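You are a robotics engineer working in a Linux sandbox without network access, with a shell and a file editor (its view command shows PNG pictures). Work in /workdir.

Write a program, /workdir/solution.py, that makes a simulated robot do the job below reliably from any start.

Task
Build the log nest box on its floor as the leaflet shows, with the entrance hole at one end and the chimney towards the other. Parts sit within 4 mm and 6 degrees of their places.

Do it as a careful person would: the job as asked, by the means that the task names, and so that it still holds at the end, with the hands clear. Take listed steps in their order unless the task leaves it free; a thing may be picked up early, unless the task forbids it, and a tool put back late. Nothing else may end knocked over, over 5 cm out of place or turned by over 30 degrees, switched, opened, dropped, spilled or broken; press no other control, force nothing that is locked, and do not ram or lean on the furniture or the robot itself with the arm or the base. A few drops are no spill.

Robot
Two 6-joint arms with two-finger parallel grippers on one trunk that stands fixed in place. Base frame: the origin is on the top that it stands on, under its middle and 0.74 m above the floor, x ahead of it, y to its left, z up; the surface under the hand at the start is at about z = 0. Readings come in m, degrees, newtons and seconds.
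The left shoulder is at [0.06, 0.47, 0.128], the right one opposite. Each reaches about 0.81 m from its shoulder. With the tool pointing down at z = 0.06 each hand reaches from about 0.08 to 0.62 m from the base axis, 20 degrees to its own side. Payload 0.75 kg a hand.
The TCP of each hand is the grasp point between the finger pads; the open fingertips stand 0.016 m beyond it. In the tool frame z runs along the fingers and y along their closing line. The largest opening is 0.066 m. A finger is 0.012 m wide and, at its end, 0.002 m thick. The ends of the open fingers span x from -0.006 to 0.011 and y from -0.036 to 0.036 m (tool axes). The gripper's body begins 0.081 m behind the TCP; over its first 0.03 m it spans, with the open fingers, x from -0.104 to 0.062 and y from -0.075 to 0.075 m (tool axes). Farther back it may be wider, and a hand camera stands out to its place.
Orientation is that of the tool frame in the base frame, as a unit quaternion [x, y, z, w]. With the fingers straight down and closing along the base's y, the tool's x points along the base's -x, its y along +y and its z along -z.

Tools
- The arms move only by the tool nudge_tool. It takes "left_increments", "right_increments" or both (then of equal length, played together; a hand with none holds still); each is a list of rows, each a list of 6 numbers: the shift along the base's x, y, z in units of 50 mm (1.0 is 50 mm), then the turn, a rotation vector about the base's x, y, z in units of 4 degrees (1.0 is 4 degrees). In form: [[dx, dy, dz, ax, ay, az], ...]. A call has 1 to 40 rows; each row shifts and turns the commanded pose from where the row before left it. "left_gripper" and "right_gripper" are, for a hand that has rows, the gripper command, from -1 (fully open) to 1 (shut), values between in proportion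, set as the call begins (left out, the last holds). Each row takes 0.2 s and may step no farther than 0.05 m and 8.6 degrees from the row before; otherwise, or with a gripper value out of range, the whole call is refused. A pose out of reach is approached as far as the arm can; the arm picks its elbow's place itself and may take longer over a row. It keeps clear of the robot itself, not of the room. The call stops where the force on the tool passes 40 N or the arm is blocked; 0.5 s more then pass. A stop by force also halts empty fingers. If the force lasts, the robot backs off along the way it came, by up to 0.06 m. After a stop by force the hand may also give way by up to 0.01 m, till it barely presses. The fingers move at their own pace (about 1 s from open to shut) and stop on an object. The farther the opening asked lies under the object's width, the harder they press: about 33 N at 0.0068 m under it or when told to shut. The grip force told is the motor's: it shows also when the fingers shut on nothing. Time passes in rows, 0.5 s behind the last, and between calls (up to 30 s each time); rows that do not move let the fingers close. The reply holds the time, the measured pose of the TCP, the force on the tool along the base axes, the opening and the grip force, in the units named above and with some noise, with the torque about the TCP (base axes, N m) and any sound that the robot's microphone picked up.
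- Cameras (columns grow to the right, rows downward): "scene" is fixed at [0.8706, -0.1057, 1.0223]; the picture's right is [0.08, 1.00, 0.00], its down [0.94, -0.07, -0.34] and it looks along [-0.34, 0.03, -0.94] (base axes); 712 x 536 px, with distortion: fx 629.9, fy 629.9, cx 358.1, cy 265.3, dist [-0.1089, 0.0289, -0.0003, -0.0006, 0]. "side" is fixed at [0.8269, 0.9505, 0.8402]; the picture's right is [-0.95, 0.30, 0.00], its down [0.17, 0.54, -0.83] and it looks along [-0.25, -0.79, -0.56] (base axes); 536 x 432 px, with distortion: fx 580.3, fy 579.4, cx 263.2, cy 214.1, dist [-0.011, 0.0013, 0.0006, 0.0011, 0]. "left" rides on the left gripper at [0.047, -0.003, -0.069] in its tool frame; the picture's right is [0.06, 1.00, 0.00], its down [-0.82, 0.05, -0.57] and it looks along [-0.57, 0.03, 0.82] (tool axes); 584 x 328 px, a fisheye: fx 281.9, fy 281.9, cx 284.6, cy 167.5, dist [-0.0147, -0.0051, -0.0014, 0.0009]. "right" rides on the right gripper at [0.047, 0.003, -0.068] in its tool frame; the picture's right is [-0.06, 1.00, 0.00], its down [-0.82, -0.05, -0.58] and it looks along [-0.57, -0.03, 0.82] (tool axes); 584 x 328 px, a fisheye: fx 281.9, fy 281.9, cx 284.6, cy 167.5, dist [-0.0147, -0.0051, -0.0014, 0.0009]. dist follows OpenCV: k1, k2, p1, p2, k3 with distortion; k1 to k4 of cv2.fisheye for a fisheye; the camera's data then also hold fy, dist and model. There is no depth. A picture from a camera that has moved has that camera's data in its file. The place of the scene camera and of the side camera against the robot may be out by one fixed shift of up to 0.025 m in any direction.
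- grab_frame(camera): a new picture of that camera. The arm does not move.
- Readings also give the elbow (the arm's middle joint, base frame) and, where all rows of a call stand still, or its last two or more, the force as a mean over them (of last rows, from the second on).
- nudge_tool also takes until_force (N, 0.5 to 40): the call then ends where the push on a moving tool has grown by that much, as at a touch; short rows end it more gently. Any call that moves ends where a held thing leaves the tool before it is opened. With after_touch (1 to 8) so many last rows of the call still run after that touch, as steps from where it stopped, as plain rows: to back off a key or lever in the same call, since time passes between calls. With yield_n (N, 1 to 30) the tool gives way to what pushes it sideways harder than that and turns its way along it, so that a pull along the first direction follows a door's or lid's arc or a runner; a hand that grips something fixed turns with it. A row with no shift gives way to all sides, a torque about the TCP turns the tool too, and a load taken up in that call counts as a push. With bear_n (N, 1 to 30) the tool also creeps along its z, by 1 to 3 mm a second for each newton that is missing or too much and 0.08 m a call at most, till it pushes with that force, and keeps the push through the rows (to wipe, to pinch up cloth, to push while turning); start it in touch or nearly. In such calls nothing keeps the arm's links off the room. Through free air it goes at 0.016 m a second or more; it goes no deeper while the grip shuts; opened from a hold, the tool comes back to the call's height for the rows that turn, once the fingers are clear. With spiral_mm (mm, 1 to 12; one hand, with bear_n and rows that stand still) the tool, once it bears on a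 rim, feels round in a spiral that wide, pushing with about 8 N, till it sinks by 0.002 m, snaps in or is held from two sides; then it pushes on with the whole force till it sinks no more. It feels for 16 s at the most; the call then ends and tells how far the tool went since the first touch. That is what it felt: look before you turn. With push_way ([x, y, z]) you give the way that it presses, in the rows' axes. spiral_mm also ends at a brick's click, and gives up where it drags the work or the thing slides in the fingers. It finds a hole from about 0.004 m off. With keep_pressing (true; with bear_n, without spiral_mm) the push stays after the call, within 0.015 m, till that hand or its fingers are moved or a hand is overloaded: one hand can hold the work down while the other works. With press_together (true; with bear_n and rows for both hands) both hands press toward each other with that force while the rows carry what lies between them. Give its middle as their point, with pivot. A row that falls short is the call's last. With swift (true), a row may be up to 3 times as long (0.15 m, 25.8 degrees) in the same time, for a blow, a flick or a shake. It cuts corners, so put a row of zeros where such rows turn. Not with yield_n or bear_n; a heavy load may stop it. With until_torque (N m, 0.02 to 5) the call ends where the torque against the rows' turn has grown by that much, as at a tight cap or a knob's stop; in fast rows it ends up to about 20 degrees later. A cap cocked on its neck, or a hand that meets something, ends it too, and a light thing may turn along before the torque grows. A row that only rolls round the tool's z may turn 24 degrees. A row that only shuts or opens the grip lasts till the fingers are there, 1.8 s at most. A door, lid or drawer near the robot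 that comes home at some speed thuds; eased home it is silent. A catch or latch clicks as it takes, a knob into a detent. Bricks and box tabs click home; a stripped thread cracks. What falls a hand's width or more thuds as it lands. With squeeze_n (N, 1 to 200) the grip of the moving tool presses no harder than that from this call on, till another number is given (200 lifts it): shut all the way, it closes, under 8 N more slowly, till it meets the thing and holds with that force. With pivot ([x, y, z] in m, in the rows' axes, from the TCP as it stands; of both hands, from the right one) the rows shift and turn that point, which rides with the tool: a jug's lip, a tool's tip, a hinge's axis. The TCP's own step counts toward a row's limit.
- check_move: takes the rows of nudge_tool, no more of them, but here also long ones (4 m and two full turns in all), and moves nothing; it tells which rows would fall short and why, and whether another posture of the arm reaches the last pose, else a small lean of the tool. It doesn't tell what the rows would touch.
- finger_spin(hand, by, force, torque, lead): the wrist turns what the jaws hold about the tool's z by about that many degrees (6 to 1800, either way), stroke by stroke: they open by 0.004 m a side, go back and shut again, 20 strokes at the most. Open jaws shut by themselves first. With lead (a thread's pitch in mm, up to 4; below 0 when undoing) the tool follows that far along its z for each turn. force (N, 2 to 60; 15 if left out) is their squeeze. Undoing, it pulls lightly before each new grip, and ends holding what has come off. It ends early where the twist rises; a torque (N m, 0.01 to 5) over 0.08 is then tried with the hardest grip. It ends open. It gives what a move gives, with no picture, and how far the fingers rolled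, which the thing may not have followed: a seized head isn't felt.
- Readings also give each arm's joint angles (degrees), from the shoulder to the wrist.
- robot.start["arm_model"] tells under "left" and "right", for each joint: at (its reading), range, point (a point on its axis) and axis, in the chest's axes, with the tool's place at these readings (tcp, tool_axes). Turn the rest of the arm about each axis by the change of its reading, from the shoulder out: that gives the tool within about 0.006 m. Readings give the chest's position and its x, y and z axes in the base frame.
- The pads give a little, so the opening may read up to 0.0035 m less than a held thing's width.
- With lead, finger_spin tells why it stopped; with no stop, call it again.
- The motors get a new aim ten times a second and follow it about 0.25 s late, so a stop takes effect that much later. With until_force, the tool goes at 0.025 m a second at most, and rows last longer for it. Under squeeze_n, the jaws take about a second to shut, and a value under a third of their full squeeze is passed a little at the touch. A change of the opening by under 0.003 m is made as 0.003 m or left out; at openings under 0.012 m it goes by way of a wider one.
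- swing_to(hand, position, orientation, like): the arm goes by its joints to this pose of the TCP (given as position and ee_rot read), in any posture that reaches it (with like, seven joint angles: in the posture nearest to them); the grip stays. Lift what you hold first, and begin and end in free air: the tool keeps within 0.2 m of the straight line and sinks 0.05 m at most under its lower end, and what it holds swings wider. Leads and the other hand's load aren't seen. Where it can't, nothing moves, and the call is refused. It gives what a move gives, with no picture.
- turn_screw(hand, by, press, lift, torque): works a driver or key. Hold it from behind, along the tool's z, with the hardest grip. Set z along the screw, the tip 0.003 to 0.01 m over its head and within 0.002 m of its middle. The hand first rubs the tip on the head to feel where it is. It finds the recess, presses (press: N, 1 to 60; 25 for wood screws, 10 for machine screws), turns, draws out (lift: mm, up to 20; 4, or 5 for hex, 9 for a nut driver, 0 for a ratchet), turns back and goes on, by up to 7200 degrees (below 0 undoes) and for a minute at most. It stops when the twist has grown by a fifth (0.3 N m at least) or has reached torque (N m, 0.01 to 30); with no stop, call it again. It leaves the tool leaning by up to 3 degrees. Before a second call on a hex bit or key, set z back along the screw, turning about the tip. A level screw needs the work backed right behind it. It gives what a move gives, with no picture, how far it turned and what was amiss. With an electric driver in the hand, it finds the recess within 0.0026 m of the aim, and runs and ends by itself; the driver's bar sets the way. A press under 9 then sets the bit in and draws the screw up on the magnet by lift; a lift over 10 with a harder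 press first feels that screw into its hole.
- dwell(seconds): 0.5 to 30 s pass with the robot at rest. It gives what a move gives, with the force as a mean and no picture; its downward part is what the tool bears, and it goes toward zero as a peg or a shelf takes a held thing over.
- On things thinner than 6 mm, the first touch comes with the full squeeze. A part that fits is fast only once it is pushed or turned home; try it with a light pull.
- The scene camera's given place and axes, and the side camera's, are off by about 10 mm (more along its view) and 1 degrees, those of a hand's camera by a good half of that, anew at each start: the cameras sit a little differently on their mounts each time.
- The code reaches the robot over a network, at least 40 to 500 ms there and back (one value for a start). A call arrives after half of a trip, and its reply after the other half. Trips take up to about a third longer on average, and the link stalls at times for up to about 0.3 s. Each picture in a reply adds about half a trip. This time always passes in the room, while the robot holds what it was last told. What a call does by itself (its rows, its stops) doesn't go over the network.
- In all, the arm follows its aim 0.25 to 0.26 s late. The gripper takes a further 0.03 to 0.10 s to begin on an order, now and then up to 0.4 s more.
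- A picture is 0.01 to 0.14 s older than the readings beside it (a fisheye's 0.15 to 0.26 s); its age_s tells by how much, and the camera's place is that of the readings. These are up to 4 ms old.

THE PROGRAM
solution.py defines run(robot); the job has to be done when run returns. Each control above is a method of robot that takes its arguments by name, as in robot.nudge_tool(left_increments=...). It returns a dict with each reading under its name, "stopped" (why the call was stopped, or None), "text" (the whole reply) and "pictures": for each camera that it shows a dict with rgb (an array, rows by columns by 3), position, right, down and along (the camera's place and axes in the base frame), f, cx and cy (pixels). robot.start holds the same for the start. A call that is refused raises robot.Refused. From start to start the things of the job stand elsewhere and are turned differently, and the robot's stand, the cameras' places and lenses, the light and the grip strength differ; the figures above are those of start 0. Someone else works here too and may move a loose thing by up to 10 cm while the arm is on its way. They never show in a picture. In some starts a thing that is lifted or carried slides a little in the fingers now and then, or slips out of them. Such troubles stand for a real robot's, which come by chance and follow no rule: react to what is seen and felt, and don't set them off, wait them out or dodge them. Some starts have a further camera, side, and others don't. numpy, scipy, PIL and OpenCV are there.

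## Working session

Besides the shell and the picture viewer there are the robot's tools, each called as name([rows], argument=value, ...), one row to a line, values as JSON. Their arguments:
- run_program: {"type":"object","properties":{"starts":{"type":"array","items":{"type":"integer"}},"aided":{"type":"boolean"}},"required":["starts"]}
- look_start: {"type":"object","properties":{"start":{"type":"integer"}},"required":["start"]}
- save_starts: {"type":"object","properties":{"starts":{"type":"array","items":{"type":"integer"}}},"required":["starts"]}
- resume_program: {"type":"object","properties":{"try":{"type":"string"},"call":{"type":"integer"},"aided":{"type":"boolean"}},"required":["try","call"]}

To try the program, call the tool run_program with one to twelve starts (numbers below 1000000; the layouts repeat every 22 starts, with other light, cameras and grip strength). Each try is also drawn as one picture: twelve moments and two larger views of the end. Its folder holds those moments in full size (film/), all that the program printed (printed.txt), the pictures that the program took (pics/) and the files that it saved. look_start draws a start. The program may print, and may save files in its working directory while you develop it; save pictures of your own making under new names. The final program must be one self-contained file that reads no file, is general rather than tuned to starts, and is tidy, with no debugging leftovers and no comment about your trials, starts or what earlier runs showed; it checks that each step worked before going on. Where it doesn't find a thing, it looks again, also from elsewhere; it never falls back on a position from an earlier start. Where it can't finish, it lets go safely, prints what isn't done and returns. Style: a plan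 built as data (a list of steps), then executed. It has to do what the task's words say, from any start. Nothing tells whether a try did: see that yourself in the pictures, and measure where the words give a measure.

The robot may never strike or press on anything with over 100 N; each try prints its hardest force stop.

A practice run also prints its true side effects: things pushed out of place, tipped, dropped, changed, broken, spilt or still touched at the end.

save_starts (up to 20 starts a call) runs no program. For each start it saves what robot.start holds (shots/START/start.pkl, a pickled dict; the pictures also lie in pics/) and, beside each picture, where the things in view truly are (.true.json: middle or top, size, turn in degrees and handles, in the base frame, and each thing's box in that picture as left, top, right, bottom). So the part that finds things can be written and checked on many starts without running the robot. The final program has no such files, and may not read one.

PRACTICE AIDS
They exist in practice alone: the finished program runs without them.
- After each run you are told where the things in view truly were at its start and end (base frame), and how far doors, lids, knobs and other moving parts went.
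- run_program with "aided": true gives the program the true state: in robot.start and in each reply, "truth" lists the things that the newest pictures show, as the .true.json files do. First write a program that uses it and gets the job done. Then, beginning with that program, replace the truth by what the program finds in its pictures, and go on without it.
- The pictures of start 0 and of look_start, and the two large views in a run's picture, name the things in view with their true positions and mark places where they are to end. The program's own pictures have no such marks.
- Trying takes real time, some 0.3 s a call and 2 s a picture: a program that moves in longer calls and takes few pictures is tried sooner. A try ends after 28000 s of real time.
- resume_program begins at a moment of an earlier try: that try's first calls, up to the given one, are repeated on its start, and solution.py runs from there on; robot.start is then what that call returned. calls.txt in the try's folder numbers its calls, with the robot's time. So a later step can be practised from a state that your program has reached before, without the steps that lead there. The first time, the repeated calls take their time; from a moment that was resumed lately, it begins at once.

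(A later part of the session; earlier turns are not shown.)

```bash
cd /workdir; wc -l src/*.py; cat src/e_arm.py src/f_bench.py
```

```text
    94 src/a_geometry.py
   196 src/b_shapes.py
   273 src/c_views.py
   243 src/d_finding.py
   290 src/e_arm.py
   393 src/f_bench.py
   237 src/g_routes.py
   430 src/h_job.py
  2156 total


# ---------------------------------------------------------------- an arm: where it truly is, and how to get it elsewhere

class Trouble(Exception):
    """Something did not go as meant."""


PINCH = np.array([2.9, 0, 10]) * MM
FULL_WIDTH = 66 * MM
SHOULDER, WRIST = np.eye(6, dtype=bool)[1], np.arange(6) > 2

# How much each way of missing a pose matters.
TAKING = np.repeat([1.0 * MM, 1.2 * DEG], 3)
SEATING = np.array([0.5 * MM, 0.5 * MM, 0.5 * MM, 1.0 * DEG, 1.0 * DEG, 0.4 * DEG])
RUBBING = SEATING * (1, 1, 1, 3, 3, 1)

# For each joint: how far it sags for each unit of weight on it, how far friction holds it back without and for each
# unit of weight, how all that drifts with the posture, and how it scatters from move to move.
SAG, PLAY, BINDING, DRIFT, SCATTER = np.array([
    (0, 0.15, 0.17, 0.86, 0.4, 0), (0.3, 0.05, 0.92, 0.07, 0.05, 0.28), (0, 0.1, -0.12, 0, 0, 0),
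    (0.06, 0.1, 0.1, 0.05, 0.05, 0.06), (0.07, 0.13, 0.12, 0.17, 0.19, 0.18)]) * DEG

# What separates the true pose from the readings: the joints' zeros, their give under the arm's weight,
# the places of the base and of the tool, and a rest that holds only near the present posture.
ZEROS, GIVE, BASE, TOOL, REST = (slice(n, n + 6) for n in range(0, 30, 6))
ERRORS = np.repeat([2.2 * DEG, 2.2 * DEG, 0.3 * DEG, 0.6 * DEG, 20 * MM, 0.7 * DEG, MM, 0.5 * DEG, 1.2 * MM, 0.3 * DEG], 3)


def tool_pose(x, y, z, yaw=0, lean=0):
    return shift(x, y, z) @ turn("z", yaw) @ turn("y", 180 - lean)


def weight(q):
    """What each joint bears of the arm's own weight."""
    (s, s3, s4), (c, c3, c4) = (f([q[1] + q[2], q[3], q[4]]) for f in (np.sin, np.cos))
    elbow = 3.7 * s + 0.8 * (s * c4 + c * c3 * s4)
    return np.array([0, 6 * np.sin(q[1]) + elbow, elbow, -0.8 * s * s3 * s4, 0.8 * (c * s4 + s * c3 * c4), 0])


class Arm:
    def __init__(self, robot, side):
        self.robot, self.side = robot, side
        start = robot.start
        model, chest = start["arm_model"][side], np.array(start["chest position"])
        points = np.vstack([np.array(model["point"])[[1, 3, 5]], model["tcp"]]) + chest
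        self.shoulder, self.lengths = points[0], np.linalg.norm(np.diff(points, axis=0), axis=1)
        self.q = self.inverse_kinematics(pose(points[3], np.transpose(model["tool_axes"])))
        self.signs = np.sign((self.jacobian(self.q, chest)[3:].T * np.delete(model["axis"], 2, 0)).sum(1))
        self.zeros = self.q - self.signs * np.delete(model["at"], 2) * DEG
        limits = np.sort(self.zeros + self.signs * np.delete(model["range"], 2, 0).T * DEG, axis=0)
        self.low, self.high = limits[0] + 3 * DEG, limits[1] - 3 * DEG
        self.low[[1, 2, 4]] = -25 * DEG, 17 * DEG, 12 * DEG
        self.width = start[f"{side}_width"]
        self.mount = self.read_mount = inverse(self.read_pose(start)) @ camera_pose(start["pictures"][side])
        self.error, self.doubt = np.zeros(len(ERRORS)), np.diag(ERRORS ** 2)
        # Each joint sags from its aim and stops short of it by its play. The aim itself is known only by reckoning.
        self.aim = self.inverse_kinematics(shift(z=8 * MM) @ levelled(self.read_pose(start)))
        self.drag = np.array([np.zeros(6), SAG, PLAY])
        self.drag_doubt = np.diag(np.concatenate([[2 * MM] * 3, [0.25 * DEG] * 3, DRIFT, 0.15 * SAG, DRIFT + 0.1 * PLAY]) ** 2)
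        self.idle = np.zeros(6, bool)
        self.load = self.grip = self.thickness = None

    def read_pose(self, reading):
        return pose(reading[f"{self.side}_position"], Rotation.from_quat(reading[f"{self.side}_ee_rot"]).as_matrix())

    def frames(self, q):
        frame, frames = pose(self.shoulder), []
        for axis, angle, length in zip("zyyzyz", q / DEG, (0, 0, self.lengths[0], self.lengths[1], 0, self.lengths[2])):
            frame = frame @ shift(z=length) @ turn(axis, angle)
            frames.append(frame)
        return frames

    def inverse_kinematics(self, T):
        upper, fore, tool = self.lengths
        wrist = T[:3, 3] - tool * T[:3, 2] - self.shoulder
        span = np.linalg.norm(wrist)
        if not 0.1 < span < upper + fore:
            return None
        waist, slope = np.arctan2(wrist[1], wrist[0]), np.arctan2(np.hypot(*wrist[:2]), wrist[2])
        first = slope - np.arccos((upper ** 2 + span ** 2 - fore ** 2) / (2 * upper * span))
        second = slope + np.arccos((fore ** 2 + span ** 2 - upper ** 2) / (2 * fore * span))
        M = turn("y", -second / DEG) @ turn("z", -waist / DEG) @ T
        return np.array([waist, first, second - first, np.arctan2(M[1, 2], M[0, 2]),
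                         np.arccos(np.clip(M[2, 2], -1, 1)), np.arctan2(M[2, 1], -M[2, 0])])

    def jacobian(self, q, point):
        frames = self.frames(q)
        axes = np.array([frame[:3, k] for frame, k in zip(frames, (2, 1, 1, 2, 1, 2))])
        return np.hstack([np.cross(axes, point - np.array(frames)[:, :3, 3]), axes]).T

    @staticmethod
    def bend(q, error):
        """How far the joints truly stand from their readings."""
        return error[ZEROS] + error[GIVE] * (weight(q) - (0, 6, 3, 0, 0, 0))

    def tool(self, q=None, error=None):
        """Where the tool truly is at these readings."""
        q, error = self.q if q is None else q, self.error if error is None else error
        chain = self.frames(q + self.bend(q, error))[-1]
        return moved(moved(np.eye(4), error[BASE]) @ chain @ moved(np.eye(4), error[TOOL]), error[REST])

    def joints_for(self, T):
        """The readings at which the tool truly has this pose, or None if it is out of reach."""
        base, tool = (inverse(moved(np.eye(4), self.error[part])) for part in (BASE, TOOL))
        true = self.inverse_kinematics(base @ moved(T, -self.error[REST]) @ tool)
        if true is None:
            return None
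        return true - self.bend(true - self.bend(true, self.error), self.error)

    def posture(self, T):
        q = self.joints_for(T)
        if q is None:
            raise Trouble(f"the {self.side} arm cannot reach that far")
        return q

    def overhang(self, q):
        """How far the wrist stands out from the waist's axis."""
        return self.lengths[:2] @ np.sin([q[1], q[1] + q[2]])

    def strain(self, q):
        """How awkward a posture is; infinite beyond the joints' limits."""
        if q is None or (q < self.low).any() or (q > self.high).any() or self.overhang(q) < 0.1:
            return np.inf
        spare = np.minimum(np.minimum(q - self.low, self.high - q) / DEG, 26)
        return 0.25 * ((30 / (spare + 4) - 1) ** 2).sum() + 0.05 * (q[3] ** 2 + q[5] ** 2)

    def body(self, q=None, width=None):
        """The fingers, the palm and the two links."""
        q = self.q if q is None else q
        base, frames = moved(np.eye(4), self.error[BASE]), self.frames(q + self.bend(q, self.error))
        links = [Thing("upper arm", base @ frames[1]), Thing("forearm", base @ frames[2])]
        return gripper(self.tool(q), self.width if width is None else width) + links

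    def raised(self, q, height):
        """The posture in which shoulder and wrist have lifted the fingertips straight up by that height."""
        goal, step = shift(z=height) @ self.frames(q)[-1] @ pose(PINCH), np.zeros(6)
        for _ in range(2 * bool(height)):
            tip = self.frames(q + step)[-1] @ pose(PINCH)
            J = self.jacobian(q + step, tip[:3, 3]) * (SHOULDER | WRIST) / TAKING[:, None]
            step = np.linalg.solve(J.T @ J + 200 * np.eye(6), J.T @ (gap(goal, tip) / TAKING + J @ step))
        return np.clip(q + step, np.minimum(q, self.low), np.maximum(q, self.high))

    def lifted(self, q, level):
        """The posture in which the shoulder, and after it the elbow, have lifted the tool towards that level."""
        for joint, least in (1, -22 * DEG), (2, 30 * DEG):
            step = np.eye(6)[joint] * DEG
            while self.tool(q)[2, 3] < level and q[joint] > least and self.overhang(q - step) > 0.14:
                q = q - step
        return q

    def withdrawn(self, height):
        """The posture in which the open fingers have left what was between them."""
        back = self.joints_for(self.tool() @ shift(z=-height))
        return back if abs(self.tool()[2, 1]) > 0.3 and back is not None else self.raised(self.q, height)

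    def has_lost_load(self):
        return self.load is not None and self.width < 0.6 * self.thickness

    # -- learning from the hand's camera

    def camera(self):
        """The camera's expected pose, and how that depends on the errors."""
        T = self.tool() @ self.mount
        steps = np.eye(len(ERRORS)) * 1e-5
        return T, np.array([gap(self.tool(error=self.error + step) @ self.mount, T) for step in steps]).T / 1e-5

    def camera_doubt(self):
        H = self.camera()[1]
        return H @ self.doubt @ H.T

    def learn(self, seen, doubt_left):
        """Takes in where a fit has put the camera."""
        for _ in range(3):
            T, H = self.camera()
            before = H @ self.doubt @ H.T
            gain = self.doubt @ H.T @ np.linalg.inv(before)
            self.error = self.error + gain @ gap(seen, T)
        left = np.linalg.inv(np.linalg.inv(doubt_left + spread(0.2, 0.05)) + 1e-3 * np.linalg.inv(before))
        self.doubt = self.doubt - gain @ (before - left) @ gain.T

    def forget(self, share, upset=0):
        """Lets that share of what is known about the rest lapse, and allows for an upset of so many times its size."""
        keep = np.ones(len(ERRORS))
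        keep[REST] = 1 - share
        self.error = self.error * keep
        self.doubt = self.doubt * np.outer(keep, keep) + np.diag((1 - keep ** 2) * ERRORS ** 2)
        self.doubt[REST, REST] += np.diag((upset * ERRORS[REST]) ** 2)

    def note(self, T, q):
        """Takes in a new reading of the tool's pose together with the joint angles, which are rounded differently."""
        chain = self.frames(q)[-1]
        J = self.jacobian(q, chain[:3, 3]) * 0.05 * DEG
        q = q + 0.05 * DEG * J.T @ np.linalg.solve(J @ J.T + spread(0.1, 0.06), gap(T, chain))
        self.forget(1 - np.exp(-np.linalg.norm(q - self.q) / (60 * DEG) - 0.01))
        self.q = q
        if self.load:
            self.load.T = self.tool() @ self.grip

    # -- moving

    def send(self, rows, **options):
        reply = self.robot.nudge_tool(**{f"{self.side}_increments": np.round(rows, 6).tolist()}, **options)
        self.note(self.read_pose(reply), self.zeros + self.signs * np.delete(reply[f"{self.side}_joint angles"], 2) * DEG)
        self.width = reply[f"{self.side}_width"]
        if reply["stopped"]:
            self.break_off(f"was stopped: {reply['stopped']}")

    def break_off(self, why):
        self.aim, self.idle = self.q, np.zeros(6, bool)
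        self.drag_doubt[:6, :6] += spread(3, 0.5)
        raise Trouble(f"the {self.side} arm {why}")

    def rows_to(self, aim, pace):
        """Rows that take the joints to a new aim, easing in and out."""
        for count in itertools.count(2):
            speed = np.minimum(1, np.minimum(np.arange(count) + 0.6, count - 0.6 - np.arange(count)) / 2.5)
            path = [self.frames(self.aim + share * (aim - self.aim))[-1] for share in np.cumsum([0, *speed]) / speed.sum()]
            steps = np.array([gap(after, before) for before, after in zip(path, path[1:])])
            if (np.linalg.norm(steps.reshape(-1, 2, 3), axis=2) < pace * np.array([45 * MM, 8.2 * DEG])).all():
                self.aim = aim
                return list(steps / np.repeat([50 * MM, 4 * DEG], 3))

    def move(self, *goals, pace=1.0, touching=False, bearing=False, opening=None):
        """Takes the readings through these postures, allowing for sag and play. Idle joints rest in the middle of their play."""
        options = {} if opening is None else {f"{self.side}_gripper": 1 - 2 * opening / FULL_WIDTH}
        start, way, rows = self.q, np.zeros(6), []
        for before, goal in zip((start,) + goals, goals):
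            way = np.where(np.abs(goal - before) > 0.02 * DEG, np.sign(goal - before), way)
            way[SHOULDER & bearing] = 1
            sag, play = self.sag_and_play(goal)
            rows += self.rows_to(np.where(self.idle & (way == 0), self.aim, goal - sag + way * play), pace) + [np.zeros(6)]
        self.idle = way == 0
        for first in range(0, len(rows), 40):
            self.send(rows[first:first + 40], **options)
        if np.abs(self.q - goals[-1]).max() > 8 * DEG:
            self.break_off("did not get where it was sent")
        if not touching:
            self.learn_drag(goals[-1], way, min(1, np.linalg.norm(goals[-1] - start) / (40 * DEG)))

    def sag_and_play(self, q):
        return self.drag[0] + self.drag[1] * weight(q), np.maximum(0, self.drag[2] + BINDING * np.abs(weight(q)))

    def learn_drag(self, goal, way, change):
        """Corrects the aim, the sag and the play by how far the joints that moved or slipped have missed their goal."""
        self.drag_doubt[6:, 6:] += np.diag(np.outer([0.2 + change, 0, 0.1 + 0.4 * change], DRIFT).ravel() ** 2)
        miss = self.q - goal
        slip = 0.5 * np.sign(miss) * (way == 0) * ~WRIST * (np.abs(miss) > 0.15 * DEG)
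        moving = way + slip != 0
        T = self.frames(self.aim)[-1]
        from_pose = np.linalg.inv(self.jacobian(self.aim, T[:3, 3])) @ block_diag(np.eye(3), T[:3, :3])
        H = np.hstack([from_pose, np.eye(6), np.diag(weight(goal)), -np.diag(way + slip)])[moving]
        scatter = np.diag(((1 + 0.5 * change + 2 * np.abs(slip)) * SCATTER)[moving] ** 2)
        gain = self.drag_doubt @ H.T @ np.linalg.inv(H @ self.drag_doubt @ H.T + scatter)
        step = (gain @ np.clip(miss + slip * self.sag_and_play(goal)[1], -DEG, DEG)[moving]).reshape(4, 6)
        self.aim, self.drag = self.aim + from_pose @ step[0], self.drag + step[1:]
        self.drag_doubt = self.drag_doubt - gain @ H @ self.drag_doubt

    def set_opening(self, opening, **options):
        self.send([np.zeros(6)], **{f"{self.side}_gripper": 1 - 2 * opening / FULL_WIDTH}, **options)

    def fewest_moves(self, T, point, tolerance, choices=((0, 0), (1, 0), (0, 1), (1, 1))):
        """A posture near enough to a pose, at a point, that leaves the waist and the elbow as they stand if it can."""
        exact = self.posture(T)
        J = self.jacobian(exact + self.bend(exact, self.error), point - self.error[BASE][:3]) / tolerance[:, None]
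        scatter = (np.linalg.norm(J, axis=0) * SCATTER) ** 2
        options = []
        for waist, elbow in choices:
            free = np.array([waist, 1, elbow, 1, 1, 1], bool)
            off = (self.q - exact) * ~free
            off[free] = -np.linalg.lstsq(J[:, free], J @ off, rcond=None)[0]
            options.append((((J @ off) ** 2).sum() + scatter @ free, np.where(free, exact + off, self.q)))
< truncated lines 283-420 >
...efore)
        return support

    def recapture(self, pictures, tie, count):
        """Searches as far as its tie allows for a thing with all that is built on it. Gives its support if it is found."""
        group = [tie.item]
        for thing, base in self.built.items():
            group += [thing] * (base in group)
        before, ties = [thing.T for thing in group], [tie] + [self.tie(thing) for thing in group[1:]]
        search(pictures, self.things, tie.item, tie.doubt, count, group[1:])
        support = fit(pictures, self.things, ties, (6, 4, 2, 2), group)[tie.item]
        if support.good and support.share > 0.55 and support.found >= 20 and np.trace(support.doubt[:3, :3]) < (3 * MM) ** 2:
            return support
        for thing, T in zip(group, before):
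            thing.T = T
        return None

    def take_in(self, views, support, before):
        """Keeps what a fit has borne out, and undoes the rest."""
        for arm, view in views.items():
            if not support[view].poor:
                arm.learn(view.T, support[view].doubt)
            if arm.load and support[arm.load].good:
                arm.grip = arm.mount @ inverse(view.T) @ arm.load.T
        box_seen = any(support[thing].good for thing in self.built)
        for thing in self.things:
            arm, seated = self.holder(thing), self.built.get(thing)
            if arm:
                thing.T = arm.tool() @ arm.grip
            elif support[thing].good and seated:
                thing.doubt = SEATED
                self.suspects.discard(thing)
            elif support[thing].good:
                self.settle(thing, support[thing].doubt)
            elif not (box_seen and thing in self.built):
                thing.T = before[thing]
            if seated and support[thing].poor and support[thing].expected > 40:
                self.suspects.add(thing)
            if support[thing].good and not (arm and thing.kind == "roof"):
                self.tell_apart(thing, list(views.values()))
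        self.close_up = next(iter(views.values()))

    def tell_apart(self, thing, views):
        """Gathers evidence on which gable has the entrance, or at which end of the roof its peg stands."""
        matter = thing.kind.split()[-1]
        if self.evidence.get(matter, np.inf) < 2.5:
            rival = replace(thing, T=thing.T @ turn("z", 180)) if matter == "roof" else replace(thing, kind=OTHER_GABLE[thing.kind])
            evidence = self.evidence[matter] + preference(views, self.besides(thing), thing, rival)
            self.evidence[matter] = abs(evidence)
            if evidence < 0:
                thing.T = rival.T
            if evidence < 0 and matter == "gable":
                self.missing.update({kind: self.missing[other] for kind, other in OTHER_GABLE.items()})
                for gable in self.things:
                    gable.kind = OTHER_GABLE.get(gable.kind, gable.kind)

    def settle(self, thing, doubt):
        """Takes a thing that lies level to rest exactly so."""
        resting = Thing(thing.kind, levelled(thing.T))
        level = lay(resting, self.the("board"))
        metres, degrees = distance(resting.T, thing.T)
        if level and metres < 2 * MM and degrees < 2.5:
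            thing.T, thing.doubt = resting.T, SURE + doubt * np.outer(*[(1, 1, 0, 0, 0, 1)] * 2)
        else:
            thing.doubt = spread(1, 0.7) + doubt

    # -- finding what is missing

    def unbuild(self, thing):
        below = self.built.pop(thing, None)
        self.built = {other: below if base is thing else base for other, base in self.built.items()}

    def lose(self, thing):
        self.things.remove(thing)
        self.unbuild(thing)
        self.missing[thing.kind] += 1
        self.hunted = False

    def place_anew(self, thing, found):
        thing.T, thing.doubt = found.T, found.doubt
        if thing.kind == "roof":
            self.evidence["roof"] = 0

    def seek(self, view, kinds=STOCK, any_way_up=True):
        for kind in kinds:
            for found in find(view, self.things, kind, self.missing[kind], self.the("board"), any_way_up) if self.missing[kind] else []:
                self.things.append(found)
                self.place_anew(found, found)
                self.missing[kind] -= 1

    def glance(self, camera="scene"):
        """Checks with a fixed camera that the things still lie where they did, and looks for those that don't."""
        view = self.overview = self.fixed_view(camera)
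        before = {thing: thing.T for thing in self.things}
        support = fit([view], self.things, [Tie(view, view.T, spread(3, 0.2))] + [Tie(t, t.T, spread(1.5, 1)) for t in before], (3, 2))
        self.fixed[camera] = view.T
        for thing, T in before.items():
            thing.T = T
        floor = self.the("floor")
        if support[floor].poor and self.recapture([view], Tie(floor, floor.T, spread((45, 45, 0.01), (0.01, 0.01, 12))), 30000):
            floor.doubt = spread((10, 10, 0.3), (0.15, 0.15, 5))
        suspects = [thing for thing in self.loose() if support[thing].poor]
        while suspects:
            known, thing = self.besides(*suspects), suspects.pop()
            thing.doubt = thing.doubt + ROUGHLY
            for found in find(view, known, thing.kind, 1, self.the("board"), least=0.45):
                self.place_anew(thing, found)
        self.seek(view)

    def peer(self, point, distance=0.24):
        """Looks at a point from above with the nearest free hand that can."""
        for arm in self.nearest_first(point):
            postures = [] if arm.load else list(self.viewpoints(arm, point, (distance, distance + 0.08), (45, 60, 75), 50 * MM))
            if postures:
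                self.travel(arm, min(postures, key=lambda q: arm.strain(q) + 2 * (arm.tool(q) @ arm.mount)[2, 2]), FULL_WIDTH)
                return self.look(arm)
        return None

    def examine(self, thing):
        """Settles from the latest pictures how a thing lies, be it flat or aslant. Tells whether it is there at all."""
        views, known = [self.overview, self.close_up], self.besides(thing)
        flat = [replace(thing, T=levelled(thing.T) @ roll) for roll in ROLLS.get(thing.kind, [UPRIGHT])]
        tried = [(refine(views[1:], known, variant, self.the("board")), variant) for variant in flat]
        if max(share for share, _ in tried) < 0.8:
            tried += fallen(views, known, thing.kind, self.the("board"), thing.middle, 0.1)
        for found in likeliest(views[1:], known, tried):
            thing.T = min((found.T @ twin for twin in HALF_TURNS), key=lambda T: distance(T, thing.T)[1])
            self.settle(thing, spread(1, 1))
            return True
        return False

    def inspect(self):
        """Takes a close look at each top part that seems to have left the box, and each thing that is only roughly placed."""
        hidden = self.covered if self.the("roof") else self.suspects
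        for thing in [thing for thing in self.built if thing in self.suspects - hidden]:
            if all(self.peer(thing.middle, distance) and thing in self.suspects for distance in (0.2, 0.3)):
                self.lose(thing)
        self.suspects.clear()
        for thing in self.loose() + [self.the("floor")]:
            if thing.doubt[0, 0] > 0.7 * ROUGHLY[0, 0]:
                if self.peer(thing.middle) and thing.kind != "floor" and not self.examine(thing):
                    self.lose(thing)
                thing.doubt = np.minimum(thing.doubt, 0.6 * ROUGHLY)

    def hunt(self):
        """Looks for what is missing with the fixed cameras, and then with the hands' from all over the table."""
        for arm in self.arms:
            self.park(arm)
        for camera in self.cameras:
            if any(self.missing.values()):
                self.glance(camera)
                self.inspect()
        for x, y in itertools.product((0, 0.2, -0.2), (0, 0.3, -0.3, 0.55, -0.55)):
            if any(self.missing.values()) and self.peer(apply(self.the("board").T, np.array([x, y, 0])), 0.3):
                self.seek(self.close_up)
                self.inspect()
        self.hunted = True

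    def first_sight(self, camera):
        """Finds the things with a fixed camera, whose height and tilt are fitted to their known sizes."""
        view = self.overview = self.fixed_view(camera)
        self.seek(view, ("board", "floor", "roof", "log"), False)
        if self.things:
            fit([view], self.things, [Tie(view, view.T, spread(20, 1.2))] + [Tie(t, t.T, t.doubt) for t in self.things], (6, 4, 3, 2, 2))
        self.fixed[camera] = view.T
        self.seek(view, ("leaflet", "log", "ridge pole", "chimney"), False)
        self.seek(view)
        for thing in self.things:
            thing.doubt = np.minimum(thing.doubt, ROUGHLY)

    def calibrate(self, arm):
        """Looks over the arm's side of the board from several postures, to learn where its camera and tool truly are."""
        board, floor = self.the("board"), self.the("floor")
        end = min((apply(board.T, np.array([0, y, BOARD_TOP])) for y in (-0.33, 0.33)), key=lambda p: np.linalg.norm(p - arm.shoulder))
        shots, postures = [], []
        for share, opening in (0.35, 66), (0, 40), (0.4, 24), (0.8, 66), (1, 44):
            free = self.viewpoints(arm, floor.middle + share * (end - floor.middle), (0.3, 0.38), (45, 60, 75), 70 * MM)
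            if postures:
                free = sorted(free, key=lambda q: arm.strain(q) - min(np.minimum(np.abs(q - old), 0.8).sum() for old in postures))
            else:
                free = sorted(free, key=lambda q: arm.strain(q) + 3 * (arm.tool(q) @ arm.mount)[2, 2])
            for q in free[:1]:
                self.travel(arm, q, opening * MM)
                shots.append((self.grab(arm.side), arm.width))
                postures.append(arm.q)
        balances = [white_balance(picture["rgb"]) for picture, _ in shots]
        self.balance[arm.side] = np.median(balances, axis=0)
        mounts = [inverse(arm.frames(q)[-1]) @ camera_pose(picture) for (picture, _), q in zip(shots, postures)]
        arm.read_mount = moved(mounts[0], np.mean([gap(mount, mounts[0]) for mount in mounts], axis=0))
        arm.mount = find_mount([(View(picture, self.balance[arm.side]), width) for picture, width in shots], arm.read_mount)
        for (picture, arm.width), q in zip(shots, postures):
            self.adjust({arm: self.hand_view(arm, picture, q)})

    # -- free postures and ways

    def room(self, arm, q, opening=None, most=40 * MM):
        """How much room the arm and its load have in that posture. Its links need less, the other arm is given more."""
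        other, body = self.other(arm), arm.body(q, opening)
        hand, links = body[:3] + ([Thing(arm.load.kind, arm.tool(q) @ arm.grip)] if arm.load else []), body[3:]
        most = clearance(hand, self.lying() + [TABLE], most)
        most = min(most, 3 * clearance(links, self.lying(), most / 3))
        return min(most, clearance(hand + links, other.body() + [other.load] * bool(other.load), most + 10 * MM) - 10 * MM)

    def headroom(self, T, opening):
        """How far the fingers stay above the board and the table, up to a few millimetres."""
        return clearance(gripper(T, opening)[:2], [self.the("board"), TABLE], 3 * MM)

    def viewpoints(self, arm, point, distances, elevations, room):
        """Free postures in which the hand's camera sees a point beside the fingertips."""
        away = point - arm.shoulder
        for azimuth, elevation, far, flip in itertools.product((-70, -35, 0, 35, 70), elevations, distances, (0, 180)):
            sight = tool_pose(*point, np.arctan2(away[1], away[0]) / DEG + azimuth, 90 - elevation) @ shift(z=-far) @ turn("z", flip)
            q = arm.joints_for(sight @ turn("y", 18) @ pose(-arm.mount[:3, 3]))
            if arm.strain(q) < 1.5 and self.room(arm, q, FULL_WIDTH, room) > room - MM:
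                yield q

    def way(self, arm, goal, opening):
        """Postures that lead to the goal: up by the shoulder, across and down, if need be after backing out along the fingers."""
        opening = max(opening or 0, arm.width)

        def clear(a, b, room):
            count = 2 + int(np.abs(b - a) @ (0.6, 0.6, 0.4, 0.2, 0.2, 0.12) / (20 * MM))
            return room <= 0 or all(self.room(arm, q, opening, room + MM) >= room for q in np.linspace(a, b, count))

        def exits(q):
            room, back = min(self.room(arm, q, opening), 12 * MM) - 6 * MM, arm.joints_for(arm.tool(q) @ shift(z=-80 * MM))
            return [(q, room)] + ([(back, max(room, 6 * MM))] if arm.strain(back) < np.inf and clear(q, back, room) else [])

        for margin, *ends in itertools.product((20 * MM, 12 * MM), exits(arm.q), exits(goal)):
            for level in 0, 0.08, 0.11, 0.14, 0.18, 0.22, 0.27, 0.33, 0.40, 0.47:
                tops = [arm.lifted(q, level) for q, _ in ends]
                if clear(*tops, margin) and all(clear(q, top, room) for (q, room), top in zip(ends, tops)):
                    way = [arm.q, ends[0][0], *tops, ends[1][0], goal]
                    return [q for last, q in zip(way, way[1:]) if q is not last]
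        return None

    def travel(self, arm, goal, opening=None, make_room=True):
        other = self.other(arm)
        make_room = make_room and not other.load
        way = None if make_room and self.apart(arm, goal) < 35 * MM else self.way(arm, goal, opening)
        if way is None and make_room:
            self.park(other, False)
            way = self.way(arm, goal, opening)
        if way is None and not np.array_equal(goal, self.parked(arm)):
            self.park(arm, False)
            way = self.way(arm, goal, opening)
        if way is None:
            raise Trouble(f"the {arm.side} arm finds no free way")
        arm.move(*way, opening=opening)

    def apart(self, arm, q):
        """How near the arm comes to the other one in that posture, or a little below it."""
        return min(clearance(arm.body(arm.raised(q, rise)), self.other(arm).body()) for rise in (0, -50 * MM))

    @staticmethod
    def parked(arm):
        outward = np.sign(arm.shoulder[1]) * 40
        return arm.inverse_kinematics(shift(*arm.shoulder[:2]) @ turn("z", outward) @ tool_pose(0.31, 0, 0.28, lean=10))

    def park(self, arm, make_room=True):
        if np.abs(arm.q - self.parked(arm)).max() > 3 * DEG:
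            self.travel(arm, self.parked(arm), make_room=make_room)

    def survey(self):
        for arm in self.arms:
            arm.move(arm.raised(arm.q, 80 * MM), self.parked(arm), opening=FULL_WIDTH)
        for camera in self.cameras:
            if not (self.the("board") and self.the("floor")):
                self.first_sight(camera)
        if not (self.the("board") and self.the("floor")):
            raise Trouble("the board with the floor on it is not to be seen")
        for arm in self.arms:
            self.calibrate(arm)
            self.park(arm)
```

```bash
cd /workdir; sed -n 278,292p src/e_arm.py; sed -n 1,130p src/f_bench.py
```

```text
        for _ in range(4):
            above = self.raised(self.fewest_moves(T, point, tolerance), height)
            if (np.abs(above - self.q) < np.array([0.01, 0.35, 0.01, 0.7, 0.7, 1]) * DEG).all():
                break
            self.move(np.where(SHOULDER & (np.abs(above - self.q) < 0.35 * DEG), self.q, above), pace=0.4)
        return distance(self.tool(), start)[0]

    def descend(self, T, point, tolerance, pace, bearing=False):
        """Trims the wrist, and then lowers the tool straight to a pose."""
        goal = self.fewest_moves(T, point, tolerance, [(0, 0)])
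        height = apply(self.tool() - self.tool(goal), PINCH)[2]
        trimmed = [] if bearing or height < 4 * MM else [self.raised(goal, height - MM)]
        self.move(*trimmed, goal, pace=pace, touching=True, bearing=bearing)


# ---------------------------------------------------------------- the bench: what lies where, and free ways through it

STOCK = {"board": 1, "floor": 1, "roof": 1, "log": 12, "leaflet": 1, "plain gable": 1, "entrance gable": 1, "ridge pole": 1, "chimney": 1}
OTHER_GABLE = {"plain gable": "entrance gable", "entrance gable": "plain gable"}
TABLE = Thing("table", np.eye(4))
SURE = spread((1, 1, 0.3), (0.15, 0.15, 0.5))
SEATED, JUST_LET_GO, ROUGHLY = spread((0.45, 0.45, 0.2), (0.15, 0.15, 0.3)), spread(2, 2), spread(3, 3)


class Bench:
    def __init__(self, robot):
        self.robot = robot
        self.arms = [Arm(robot, "left"), Arm(robot, "right")]
        self.things, self.built, self.missing = [], {}, dict(STOCK)
        self.covered, self.suspects, self.failures = set(), set(), []
        self.cameras = [camera for camera in ("scene", "side") if camera in robot.start["pictures"]]
        self.evidence, self.hunted = {"gable": 0, "roof": 0}, False
        self.balance, self.fixed, self.overview, self.close_up = {}, {}, None, None

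    def other(self, arm):
        return self.arms[arm is self.arms[0]]

    def the(self, kind):
        return next((thing for thing in self.things if thing.kind == kind), None)

    def holder(self, thing):
        return next((arm for arm in self.arms if arm.load is thing), None)

    def besides(self, *these):
        return [thing for thing in self.things if thing not in these]

    def lying(self, *but):
        return [thing for thing in self.besides(*but) if not self.holder(thing)]

    def loose(self):
        return [thing for thing in self.lying(*self.built) if thing.kind not in FIXTURES]

    def nearest_first(self, point):
        return sorted(self.arms, key=lambda arm: np.linalg.norm(arm.shoulder - point))

    # -- pictures

    def grab(self, camera):
        return self.robot.grab_frame(camera=camera)["pictures"][camera]

    def fixed_view(self, camera):
        picture = self.grab(camera)
        if camera not in self.balance:
            self.balance[camera] = white_balance(picture["rgb"])
        view = View(picture, self.balance[camera])
        view.screens = [part for arm in self.arms for part in arm.body() + [Thing("base", pose(arm.shoulder))]]
        if camera in self.fixed:
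            view.T = self.fixed[camera]
        elif self.things:
            tie = Tie(view, view.T, spread(25, 1.2))
            search([view], self.things, view, tie.doubt, 20000)
            fit([view], self.things, [tie], (6, 4, 3, 2, 2))
            self.fixed[camera] = view.T
        return view

    def box_view(self):
        """The box from above, which shows best how its parts stand over one another."""
        view = self.fixed_view("scene")
        view.subjects, view.weight = [*self.built, *(arm.load for arm in self.arms if arm.load)], 2.5
        return view

    def hand_view(self, arm, picture, q):
        arm.note(camera_pose(picture) @ inverse(arm.read_mount), q)
        view = View(picture, self.balance[arm.side])
        view.T = arm.tool() @ arm.mount
        view.riding, view.screens = gripper(inverse(arm.mount), arm.width)[:2], self.other(arm).body()
        return view

    def look(self, *arms):
        """Takes a picture with each of these hands and fits all poses to them. Tells how well each thing is borne out."""
        views = {arm: self.hand_view(arm, self.grab(arm.side), arm.q) for arm in arms}
        at_the_box = self.built and any(np.linalg.norm((arm.tool() - self.the("floor").T)[:2, 3]) < 0.12 for arm in arms)
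        support = self.adjust(views, self.box_view() if at_the_box else None)
        if any(support[thing].poor and support[thing].expected > 30 for thing in self.loose() + [self.the("floor")]):
            self.glance()
        return support

    def tie(self, thing, views=(), slack=0):
        """A held thing is tied to its hand's camera, a built one to the part below it, and any other to where it lay."""
        arm, base = self.holder(thing), self.built.get(thing)
        if arm in views:
            tool = arm.tool()
            A = carried(thing.T[:3, 3] - apply(tool, PINCH))
            doubt = A @ spread((2, 0.4, 2), (2, 3, 0.8), tool[:3, :3]) @ A.T
            return Tie(thing, inverse(arm.mount) @ arm.grip, doubt * (1 + 8 * slack), views[arm])
        if base:
            return Tie(thing, inverse(base.T) @ thing.T, thing.doubt + slack * spread(4, 3), base)
        return Tie(thing, thing.T, (spread(3, 2) if arm else thing.doubt) + slack * spread((8, 8, 0), (0, 0, 5)))

    def adjust(self, views, from_above=None):
        pictures, before = list(views.values()), {thing: thing.T for thing in self.things}
        ties = {thing: self.tie(thing, views) for thing in self.things}
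        for upset in False, True:
            for thing, T in before.items():
                thing.T = T
            for arm, view in views.items():
                view.T = arm.tool() @ arm.mount
                ties[view] = Tie(view, view.T, arm.camera_doubt())
                if upset or np.trace(ties[view].doubt[3:, 3:]) > (1.5 * DEG) ** 2:
                    search([view], self.lying(), view, ties[view].doubt, 20000)
                    if arm.load:
                        arm.load.T = view.T @ ties[arm.load].offset
            support = fit(pictures, self.things, list(ties.values()), (9, 5, 3, 2, 2))
            if all(support[view].expected < 60 or support[view].share > 0.4 for view in pictures) or upset:
                break
            for arm in views:
                arm.forget(0, 4)
        if from_above and not any(support[thing].poor for thing in from_above.subjects if thing not in self.covered):
            fit(pictures + [from_above], self.things, [*ties.values(), Tie(from_above, from_above.T, spread(3, 0.2))], (4, 3, 2, 2))
        for thing in self.things:
            if support[thing].poor and thing not in self.covered:
                support[thing] = self.recapture(pictures, self.tie(thing, views, 1), 4000) or support[thing]
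        self.take_in(views, support, before)
        return support

    def recapture(self, pictures, tie, count):
        """Searches as far as its tie allows for a thing with all that is built on it. Gives its support if it is found."""
        group = [tie.item]
        for thing, base in self.built.items():
            group += [thing] * (base in group)
        before, ties = [thing.T for thing in group], [tie] + [self.tie(thing) for thing in group[1:]]
        search(pictures, self.things, tie.item, tie.doubt, count, group[1:])
        support = fit(pictures, self.things, ties, (6, 4, 2, 2), group)[tie.item]
```

```bash
cd /workdir; cat src/g_routes.py
```

```text
# ---------------------------------------------------------------- choosing grasps and routes

@dataclass(eq=False)
class Grasp:
    """The tool's pose in the frame of the thing that it holds, before and after the pads have squared that thing."""
    T: np.ndarray
    squared: np.ndarray
    thickness: float
    cost: float


LENS = np.array([(47, 0, -69)]) * MM
LEANS, CROSSES, SIDES = range(-60, 61, 10), (0, -12, 12, -24, 24), (turn("x", 90), turn("x", -90))


def grasps(kind, spots, thickness, crosses=(0,), leans=LEANS, frames=(UPRIGHT,)):
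    """Grasps at these spots (mm along, mm up) that lean along the thing or across it, and leave the camera its view."""
    made, off_centre = [], 10 if kind == "roof" else 30
    for frame, (along, up), about, lean, cross in itertools.product(frames, spots, (0, 180), leans, crosses):
        spot = frame @ shift(along * MM, 0, max(up, abs(cross) / 6) * MM) @ turn("z", about)
        T, squared = (spot @ turn("x", tilt) @ turn("y", 180 - lean) @ pose(-PINCH) for tilt in (cross, 0))
        sight = SHAPES[kind].clearance(apply(squared, LENS), 35 * MM) / MM
        if sight > 18:
            made.append(Grasp(T, squared if cross else T, thickness * MM, (along / off_centre) ** 2 + abs(cross) / 6 + (35 - sight) / 10))
    return made


def bar_grasps(kind, alongs, up, thickness):
    return (grasps(kind, [(along, up) for along in alongs], thickness, CROSSES)
            + grasps(kind, [(along, 0) for along in alongs], thickness, frames=SIDES))


def gable_grasps(kind):
    """By its faces, or between its foot and its slot if it lies flat."""
    return (grasps(kind, [(0, 53), (-24, 50), (24, 50), (-46, 34), (46, 34)], 22, CROSSES)
            + grasps(kind, [(0, 8.5)], 59.5, leans=(-10, 0, 10), frames=[shift(z=29.8 * MM) @ side for side in SIDES]))


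GRASPS = {
    "log": bar_grasps("log", (0, -16, 16, -32, 32), 1.5, 22),
    "plain gable": gable_grasps("plain gable"),
    "entrance gable": gable_grasps("entrance gable"),
    "ridge pole": bar_grasps("ridge pole", (0, -12, 12, -24, 24, -36, 36), 2.5, 16),
    "roof": grasps("roof", [(along, 82) for along in (0, -13, 13, -24, 24)], 28),
    "chimney": grasps("chimney", [(0, 0)], 25.5, leans=range(-180, 180, 10), frames=(UPRIGHT, turn("z", 90))),
}
APPROACH = 0, 15 * MM, 40 * MM


def sideways(T):
    """Whether the fingers close along the z of the frame in which the tool has this pose."""
    return abs(T[2, 1]) > 0.6


def wrist_of(T):
    return apply(T, np.array([0, 0, -0.1]))


def cheapest(options, surcharge, most=7.0, patience=150):
    """The least costly of (cost, choice) pairs, once a surcharge that is slow to work out is added."""
    best = None
    for cost, choice in sorted(options, key=lambda option: option[0])[:patience]:
        if cost >= most:
            break
        total = cost + surcharge(choice)
        if total < most:
            most, best = total, choice
    return best


class Router:
    """Works out, for one thing and the places where it may go, how the hands can get it there."""

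    def __init__(self, bench, thing, places=(), without=None):
        self.bench, self.thing, self.places = bench, thing, places
        self.around = bench.lying(thing, without)
        self.grasps = GRASPS[thing.kind]
        self.known = {}

    @staticmethod
    def strain(arm, at, T, most_tilt=66):
        """The cost of the arm's posture when it holds the thing at that pose."""
        tool = at @ T
        tilt = np.arccos(np.clip(-tool[2, 2], -1, 1)) / DEG
        if tilt > most_tilt or sideways(tool) and most_tilt < 90:
            return np.inf
        return arm.strain(arm.joints_for(tool)) + 0.5 * (tilt / 55) ** 2

    def squeeze(self, arm, at, T, opening, ample=7 * MM):
        """The surcharge for how tightly the arm passes other things on its way down to the thing at that pose."""
        key = arm, at.tobytes(), T.tobytes(), opening
            things, board = self.around + [Thing(self.thing.kind, at)], self.bench.the("board")
            q, room = arm.posture(at @ T), 1.0
            for height in APPROACH:
                if room < 0.22:
                    break
                body = arm.body(arm.raised(q, height), opening)
                room = min(room, clearance(body[:2], [other for other in self.around if other is not board], ample) / ample,
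                           clearance(body[2:], things + [TABLE], 15 * MM) / (15 * MM))
            self.known[key] = np.inf if room < 0.22 else (1 / room - 1) ** 2 + (1 - room)

    def opening(self, arm, grasp):
        """The surcharge for taking the thing as it lies, and how wide to open for that."""
        options = [(min(grasp.thickness + spare * MM, FULL_WIDTH), cost) for spare, cost in ((24, 0), (17, 0.2), (11, 0.7))]
        return min(((cost + self.squeeze(arm, self.thing.T, grasp.T, opening), opening) for opening, cost in options
                    if self.bench.headroom(self.thing.T @ grasp.T, opening) > 0.8 * MM), default=(np.inf, None))

    def reach(self, arm, T):
        return min(self.strain(arm, place, T) for place in self.places)

    def ends(self, arm, T, thickness):
        """The surcharge for setting the thing in its place with that grasp, and the place."""
        options = [(self.strain(arm, place, T), place) for place in self.places]
        ample = (16 if self.thing.kind == "ridge pole" else 7) * MM
        options = [(cost + self.squeeze(arm, place, T, thickness + 10 * MM, ample), place) for cost, place in options if cost < np.inf]
        return min(options, key=lambda option: option[0], default=(np.inf, None))

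    def caution(self, arm, grasp):
        """The surcharge for a grasp that is like one with which the arm has failed to take the thing."""
        failed = [T for thing, other, T in self.bench.failures if thing is self.thing and other is arm]
        return sum(1.5 * np.exp(-(distance(self.thing.T @ grasp.T, T)[1] / 20) ** 2) for T in failed)

    def takes(self):
        """The arms and grasps that reach the thing as it lies, with their costs; none if something lies on it."""
        if "takes" not in self.known:
            pinned = clearance([Thing(self.thing.kind, shift(z=rise * MM) @ self.thing.T) for rise in (8, 20, 40)],
                               [other for other in self.around if other not in self.bench.built], MM) < -3 * MM
            options = [(grasp.cost + self.strain(arm, self.thing.T, grasp.T) + self.caution(arm, grasp), (arm, grasp))
                       for arm in self.bench.arms for grasp in self.grasps if not pinned]
            self.known["takes"] = [option for option in options if option[0] < np.inf]
        return self.known["takes"]

    def receivers(self, arm, at_worst=np.inf):
        """The grasps from above, with the cost of reaching the place with them."""
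        if (arm, at_worst) not in self.known:
            options = [(grasp.cost + min(at_worst, self.reach(arm, grasp.T)), grasp)
                       for grasp in self.grasps if grasp.T is grasp.squared and not sideways(grasp.T)]
            self.known[arm, at_worst] = [option for option in options if option[0] < np.inf]
        return self.known[arm, at_worst]

    def place_is_open(self):
        options = [(cost, (arm, grasp)) for arm in self.bench.arms for cost, grasp in self.receivers(arm)]
        return cheapest(options, lambda choice: self.ends(choice[0], choice[1].T, choice[1].thickness)[0], 10) is not None

    def direct(self):
        """An arm and a grasp that serve both to take the thing and to set it in its place."""
        def surcharge(choice):
            arm, grasp = choice
            cost = self.opening(arm, grasp)[0]
            return cost if cost == np.inf else cost + self.ends(arm, grasp.squared, grasp.thickness)[0] - self.reach(arm, grasp.squared)

        return cheapest([(cost + self.reach(arm, grasp.squared), (arm, grasp)) for cost, (arm, grasp) in self.takes()], surcharge, 6.5)

    def apart(self, T, thickness, grasp):
        """The surcharge for how near two hands come that hold the thing at once."""
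        key = T.tobytes(), grasp
            gone = T @ shift(z=-30 * MM) if sideways(T) else shift(z=30 * MM) @ T
            room = min(clearance(gripper(giving, min(thickness + 20 * MM, FULL_WIDTH)), gripper(taking, grasp.thickness + 24 * MM), 25 * MM)
                       for giving, taking in ((T, grasp.T), (T, shift(z=30 * MM) @ grasp.T), (gone, grasp.T)))
            self.known[key] = np.inf if room < 7 * MM else 0.6 * (25 * MM / room - 1) ** 2

    def taker(self, giver, T, thickness, most):
        """The cost and the grasp with which the other arm can take the thing over, to set it in its place or just upright."""
        arm, at_worst = self.bench.other(giver), 3 if sideways(T) else np.inf

        def surcharge(grasp):
            cost = self.apart(T, thickness, grasp)
            if cost == np.inf:
                return cost
            return cost + min(at_worst, self.ends(arm, grasp.T, grasp.thickness)[0]) - min(at_worst, self.reach(arm, grasp.T))

        facing = {grasp: cost for cost, grasp in self.receivers(arm, at_worst) if np.linalg.norm(wrist_of(grasp.T) - wrist_of(T)) > 0.11}
        grasp = cheapest(zip(facing.values(), facing), surcharge, most, 40)
        return (np.inf, None) if grasp is None else (facing[grasp] + surcharge(grasp), grasp)

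    def relay(self):
        """An arm and a grasp with which to take the thing so that the other arm can take it over."""
        def surcharge(choice):
            arm, grasp = choice
            cost = self.opening(arm, grasp)[0]
            return cost if cost == np.inf else cost + self.taker(arm, grasp.squared, grasp.thickness, 7)[0]

        options = [(cost, (arm, grasp)) for cost, (arm, grasp) in self.takes()
                   if sideways(grasp.T) or abs(wrist_of(grasp.T)[0]) > 55 * MM and self.receivers(self.bench.other(arm))]
        return cheapest(options, surcharge, 12, 40)

    def any_grasp(self):
        return cheapest(self.takes(), lambda choice: self.opening(*choice)[0], 12, 400)

    def meeting(self, giver, grasp):
        """Where in the air the giver should hold the thing for the other arm."""
        taker, held = self.bench.other(giver), inverse(giver.grip)
        between = shift(*-(apply(held, PINCH) + apply(grasp.T, PINCH)) / 2)
        options = []
        for x, y, z, yaw in itertools.product((0.33, 0.37, 0.41, 0.45), (-0.06, 0, 0.06), (0.2, 0.25, 0.29, 0.33), range(0, 360, 15)):
            at = shift(x, y, z) @ turn("z", yaw) @ between
            cost = self.strain(giver, at, held, 110)
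            options.append((cost + self.strain(taker, at, grasp.T) if cost < np.inf else cost, at))

        def surcharge(at):
            giving, taking = giver.body(giver.joints_for(at @ held)), taker.body(taker.joints_for(at @ grasp.T))
            room = min(clearance(giving + taking + [Thing(self.thing.kind, at)], self.around, 50 * MM),
                       clearance(giving[3:], taking, 50 * MM), clearance(giving, taking[3:], 50 * MM))
            return np.inf if room < 24 * MM else 2 * (1 - room / (50 * MM))

        return cheapest(options, surcharge, 10)

    def spot(self, arm, away_from=None):
        """A free spot on or beside the board where the arm can put the thing down, well within reach and with room all round."""
        board, held = self.bench.the("board"), inverse(arm.grip)
        rest = levelled(turn("z", -heading(self.thing.T)) @ pose(rotation=self.thing.T[:3, :3]))
        others = [other for other in self.around if other is not board]
        next_grasps = [(cost, hand, grasp) for hand in self.bench.arms if self.places
                       for cost, grasp in sorted(self.receivers(hand), key=lambda option: option[0])[:8]]
        options = []
        for x, y, yaw in itertools.product(np.linspace(-0.14, 0.14, 8), np.linspace(-0.56, 0.56, 33), range(0, 360, 30)):
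            thing = Thing(self.thing.kind, board.T @ shift(x, y) @ turn("z", yaw) @ rest)
            reach = np.linalg.norm(thing.T[:3, 3] - arm.shoulder)
            if reach < 0.65 and lay(thing, board) and apply(thing.T, thing.shape.corners)[:, 0].max() < board.T[0, 3] + 0.17:
                near = 0 if away_from is None else 40 * max(0, 0.2 - np.linalg.norm(thing.middle - away_from))
                options.append((self.strain(arm, thing.T, held) + 8 * abs(reach - 0.45) + near + (abs(y) > board.shape.high[1]), thing))

        def surcharge(thing):
            room = clearance([thing], others, 60 * MM)
            if room < 10 * MM:
                return np.inf
            onward = min([self.strain(hand, thing.T, grasp.T) + cost for cost, hand, grasp in next_grasps] + [3])
            return 5 * (1 - room / (60 * MM)) + self.squeeze(arm, thing.T, held, arm.thickness + 10 * MM) + onward * bool(next_grasps)

        thing = cheapest(options, surcharge, 19, len(options))
        return thing and thing.T
```

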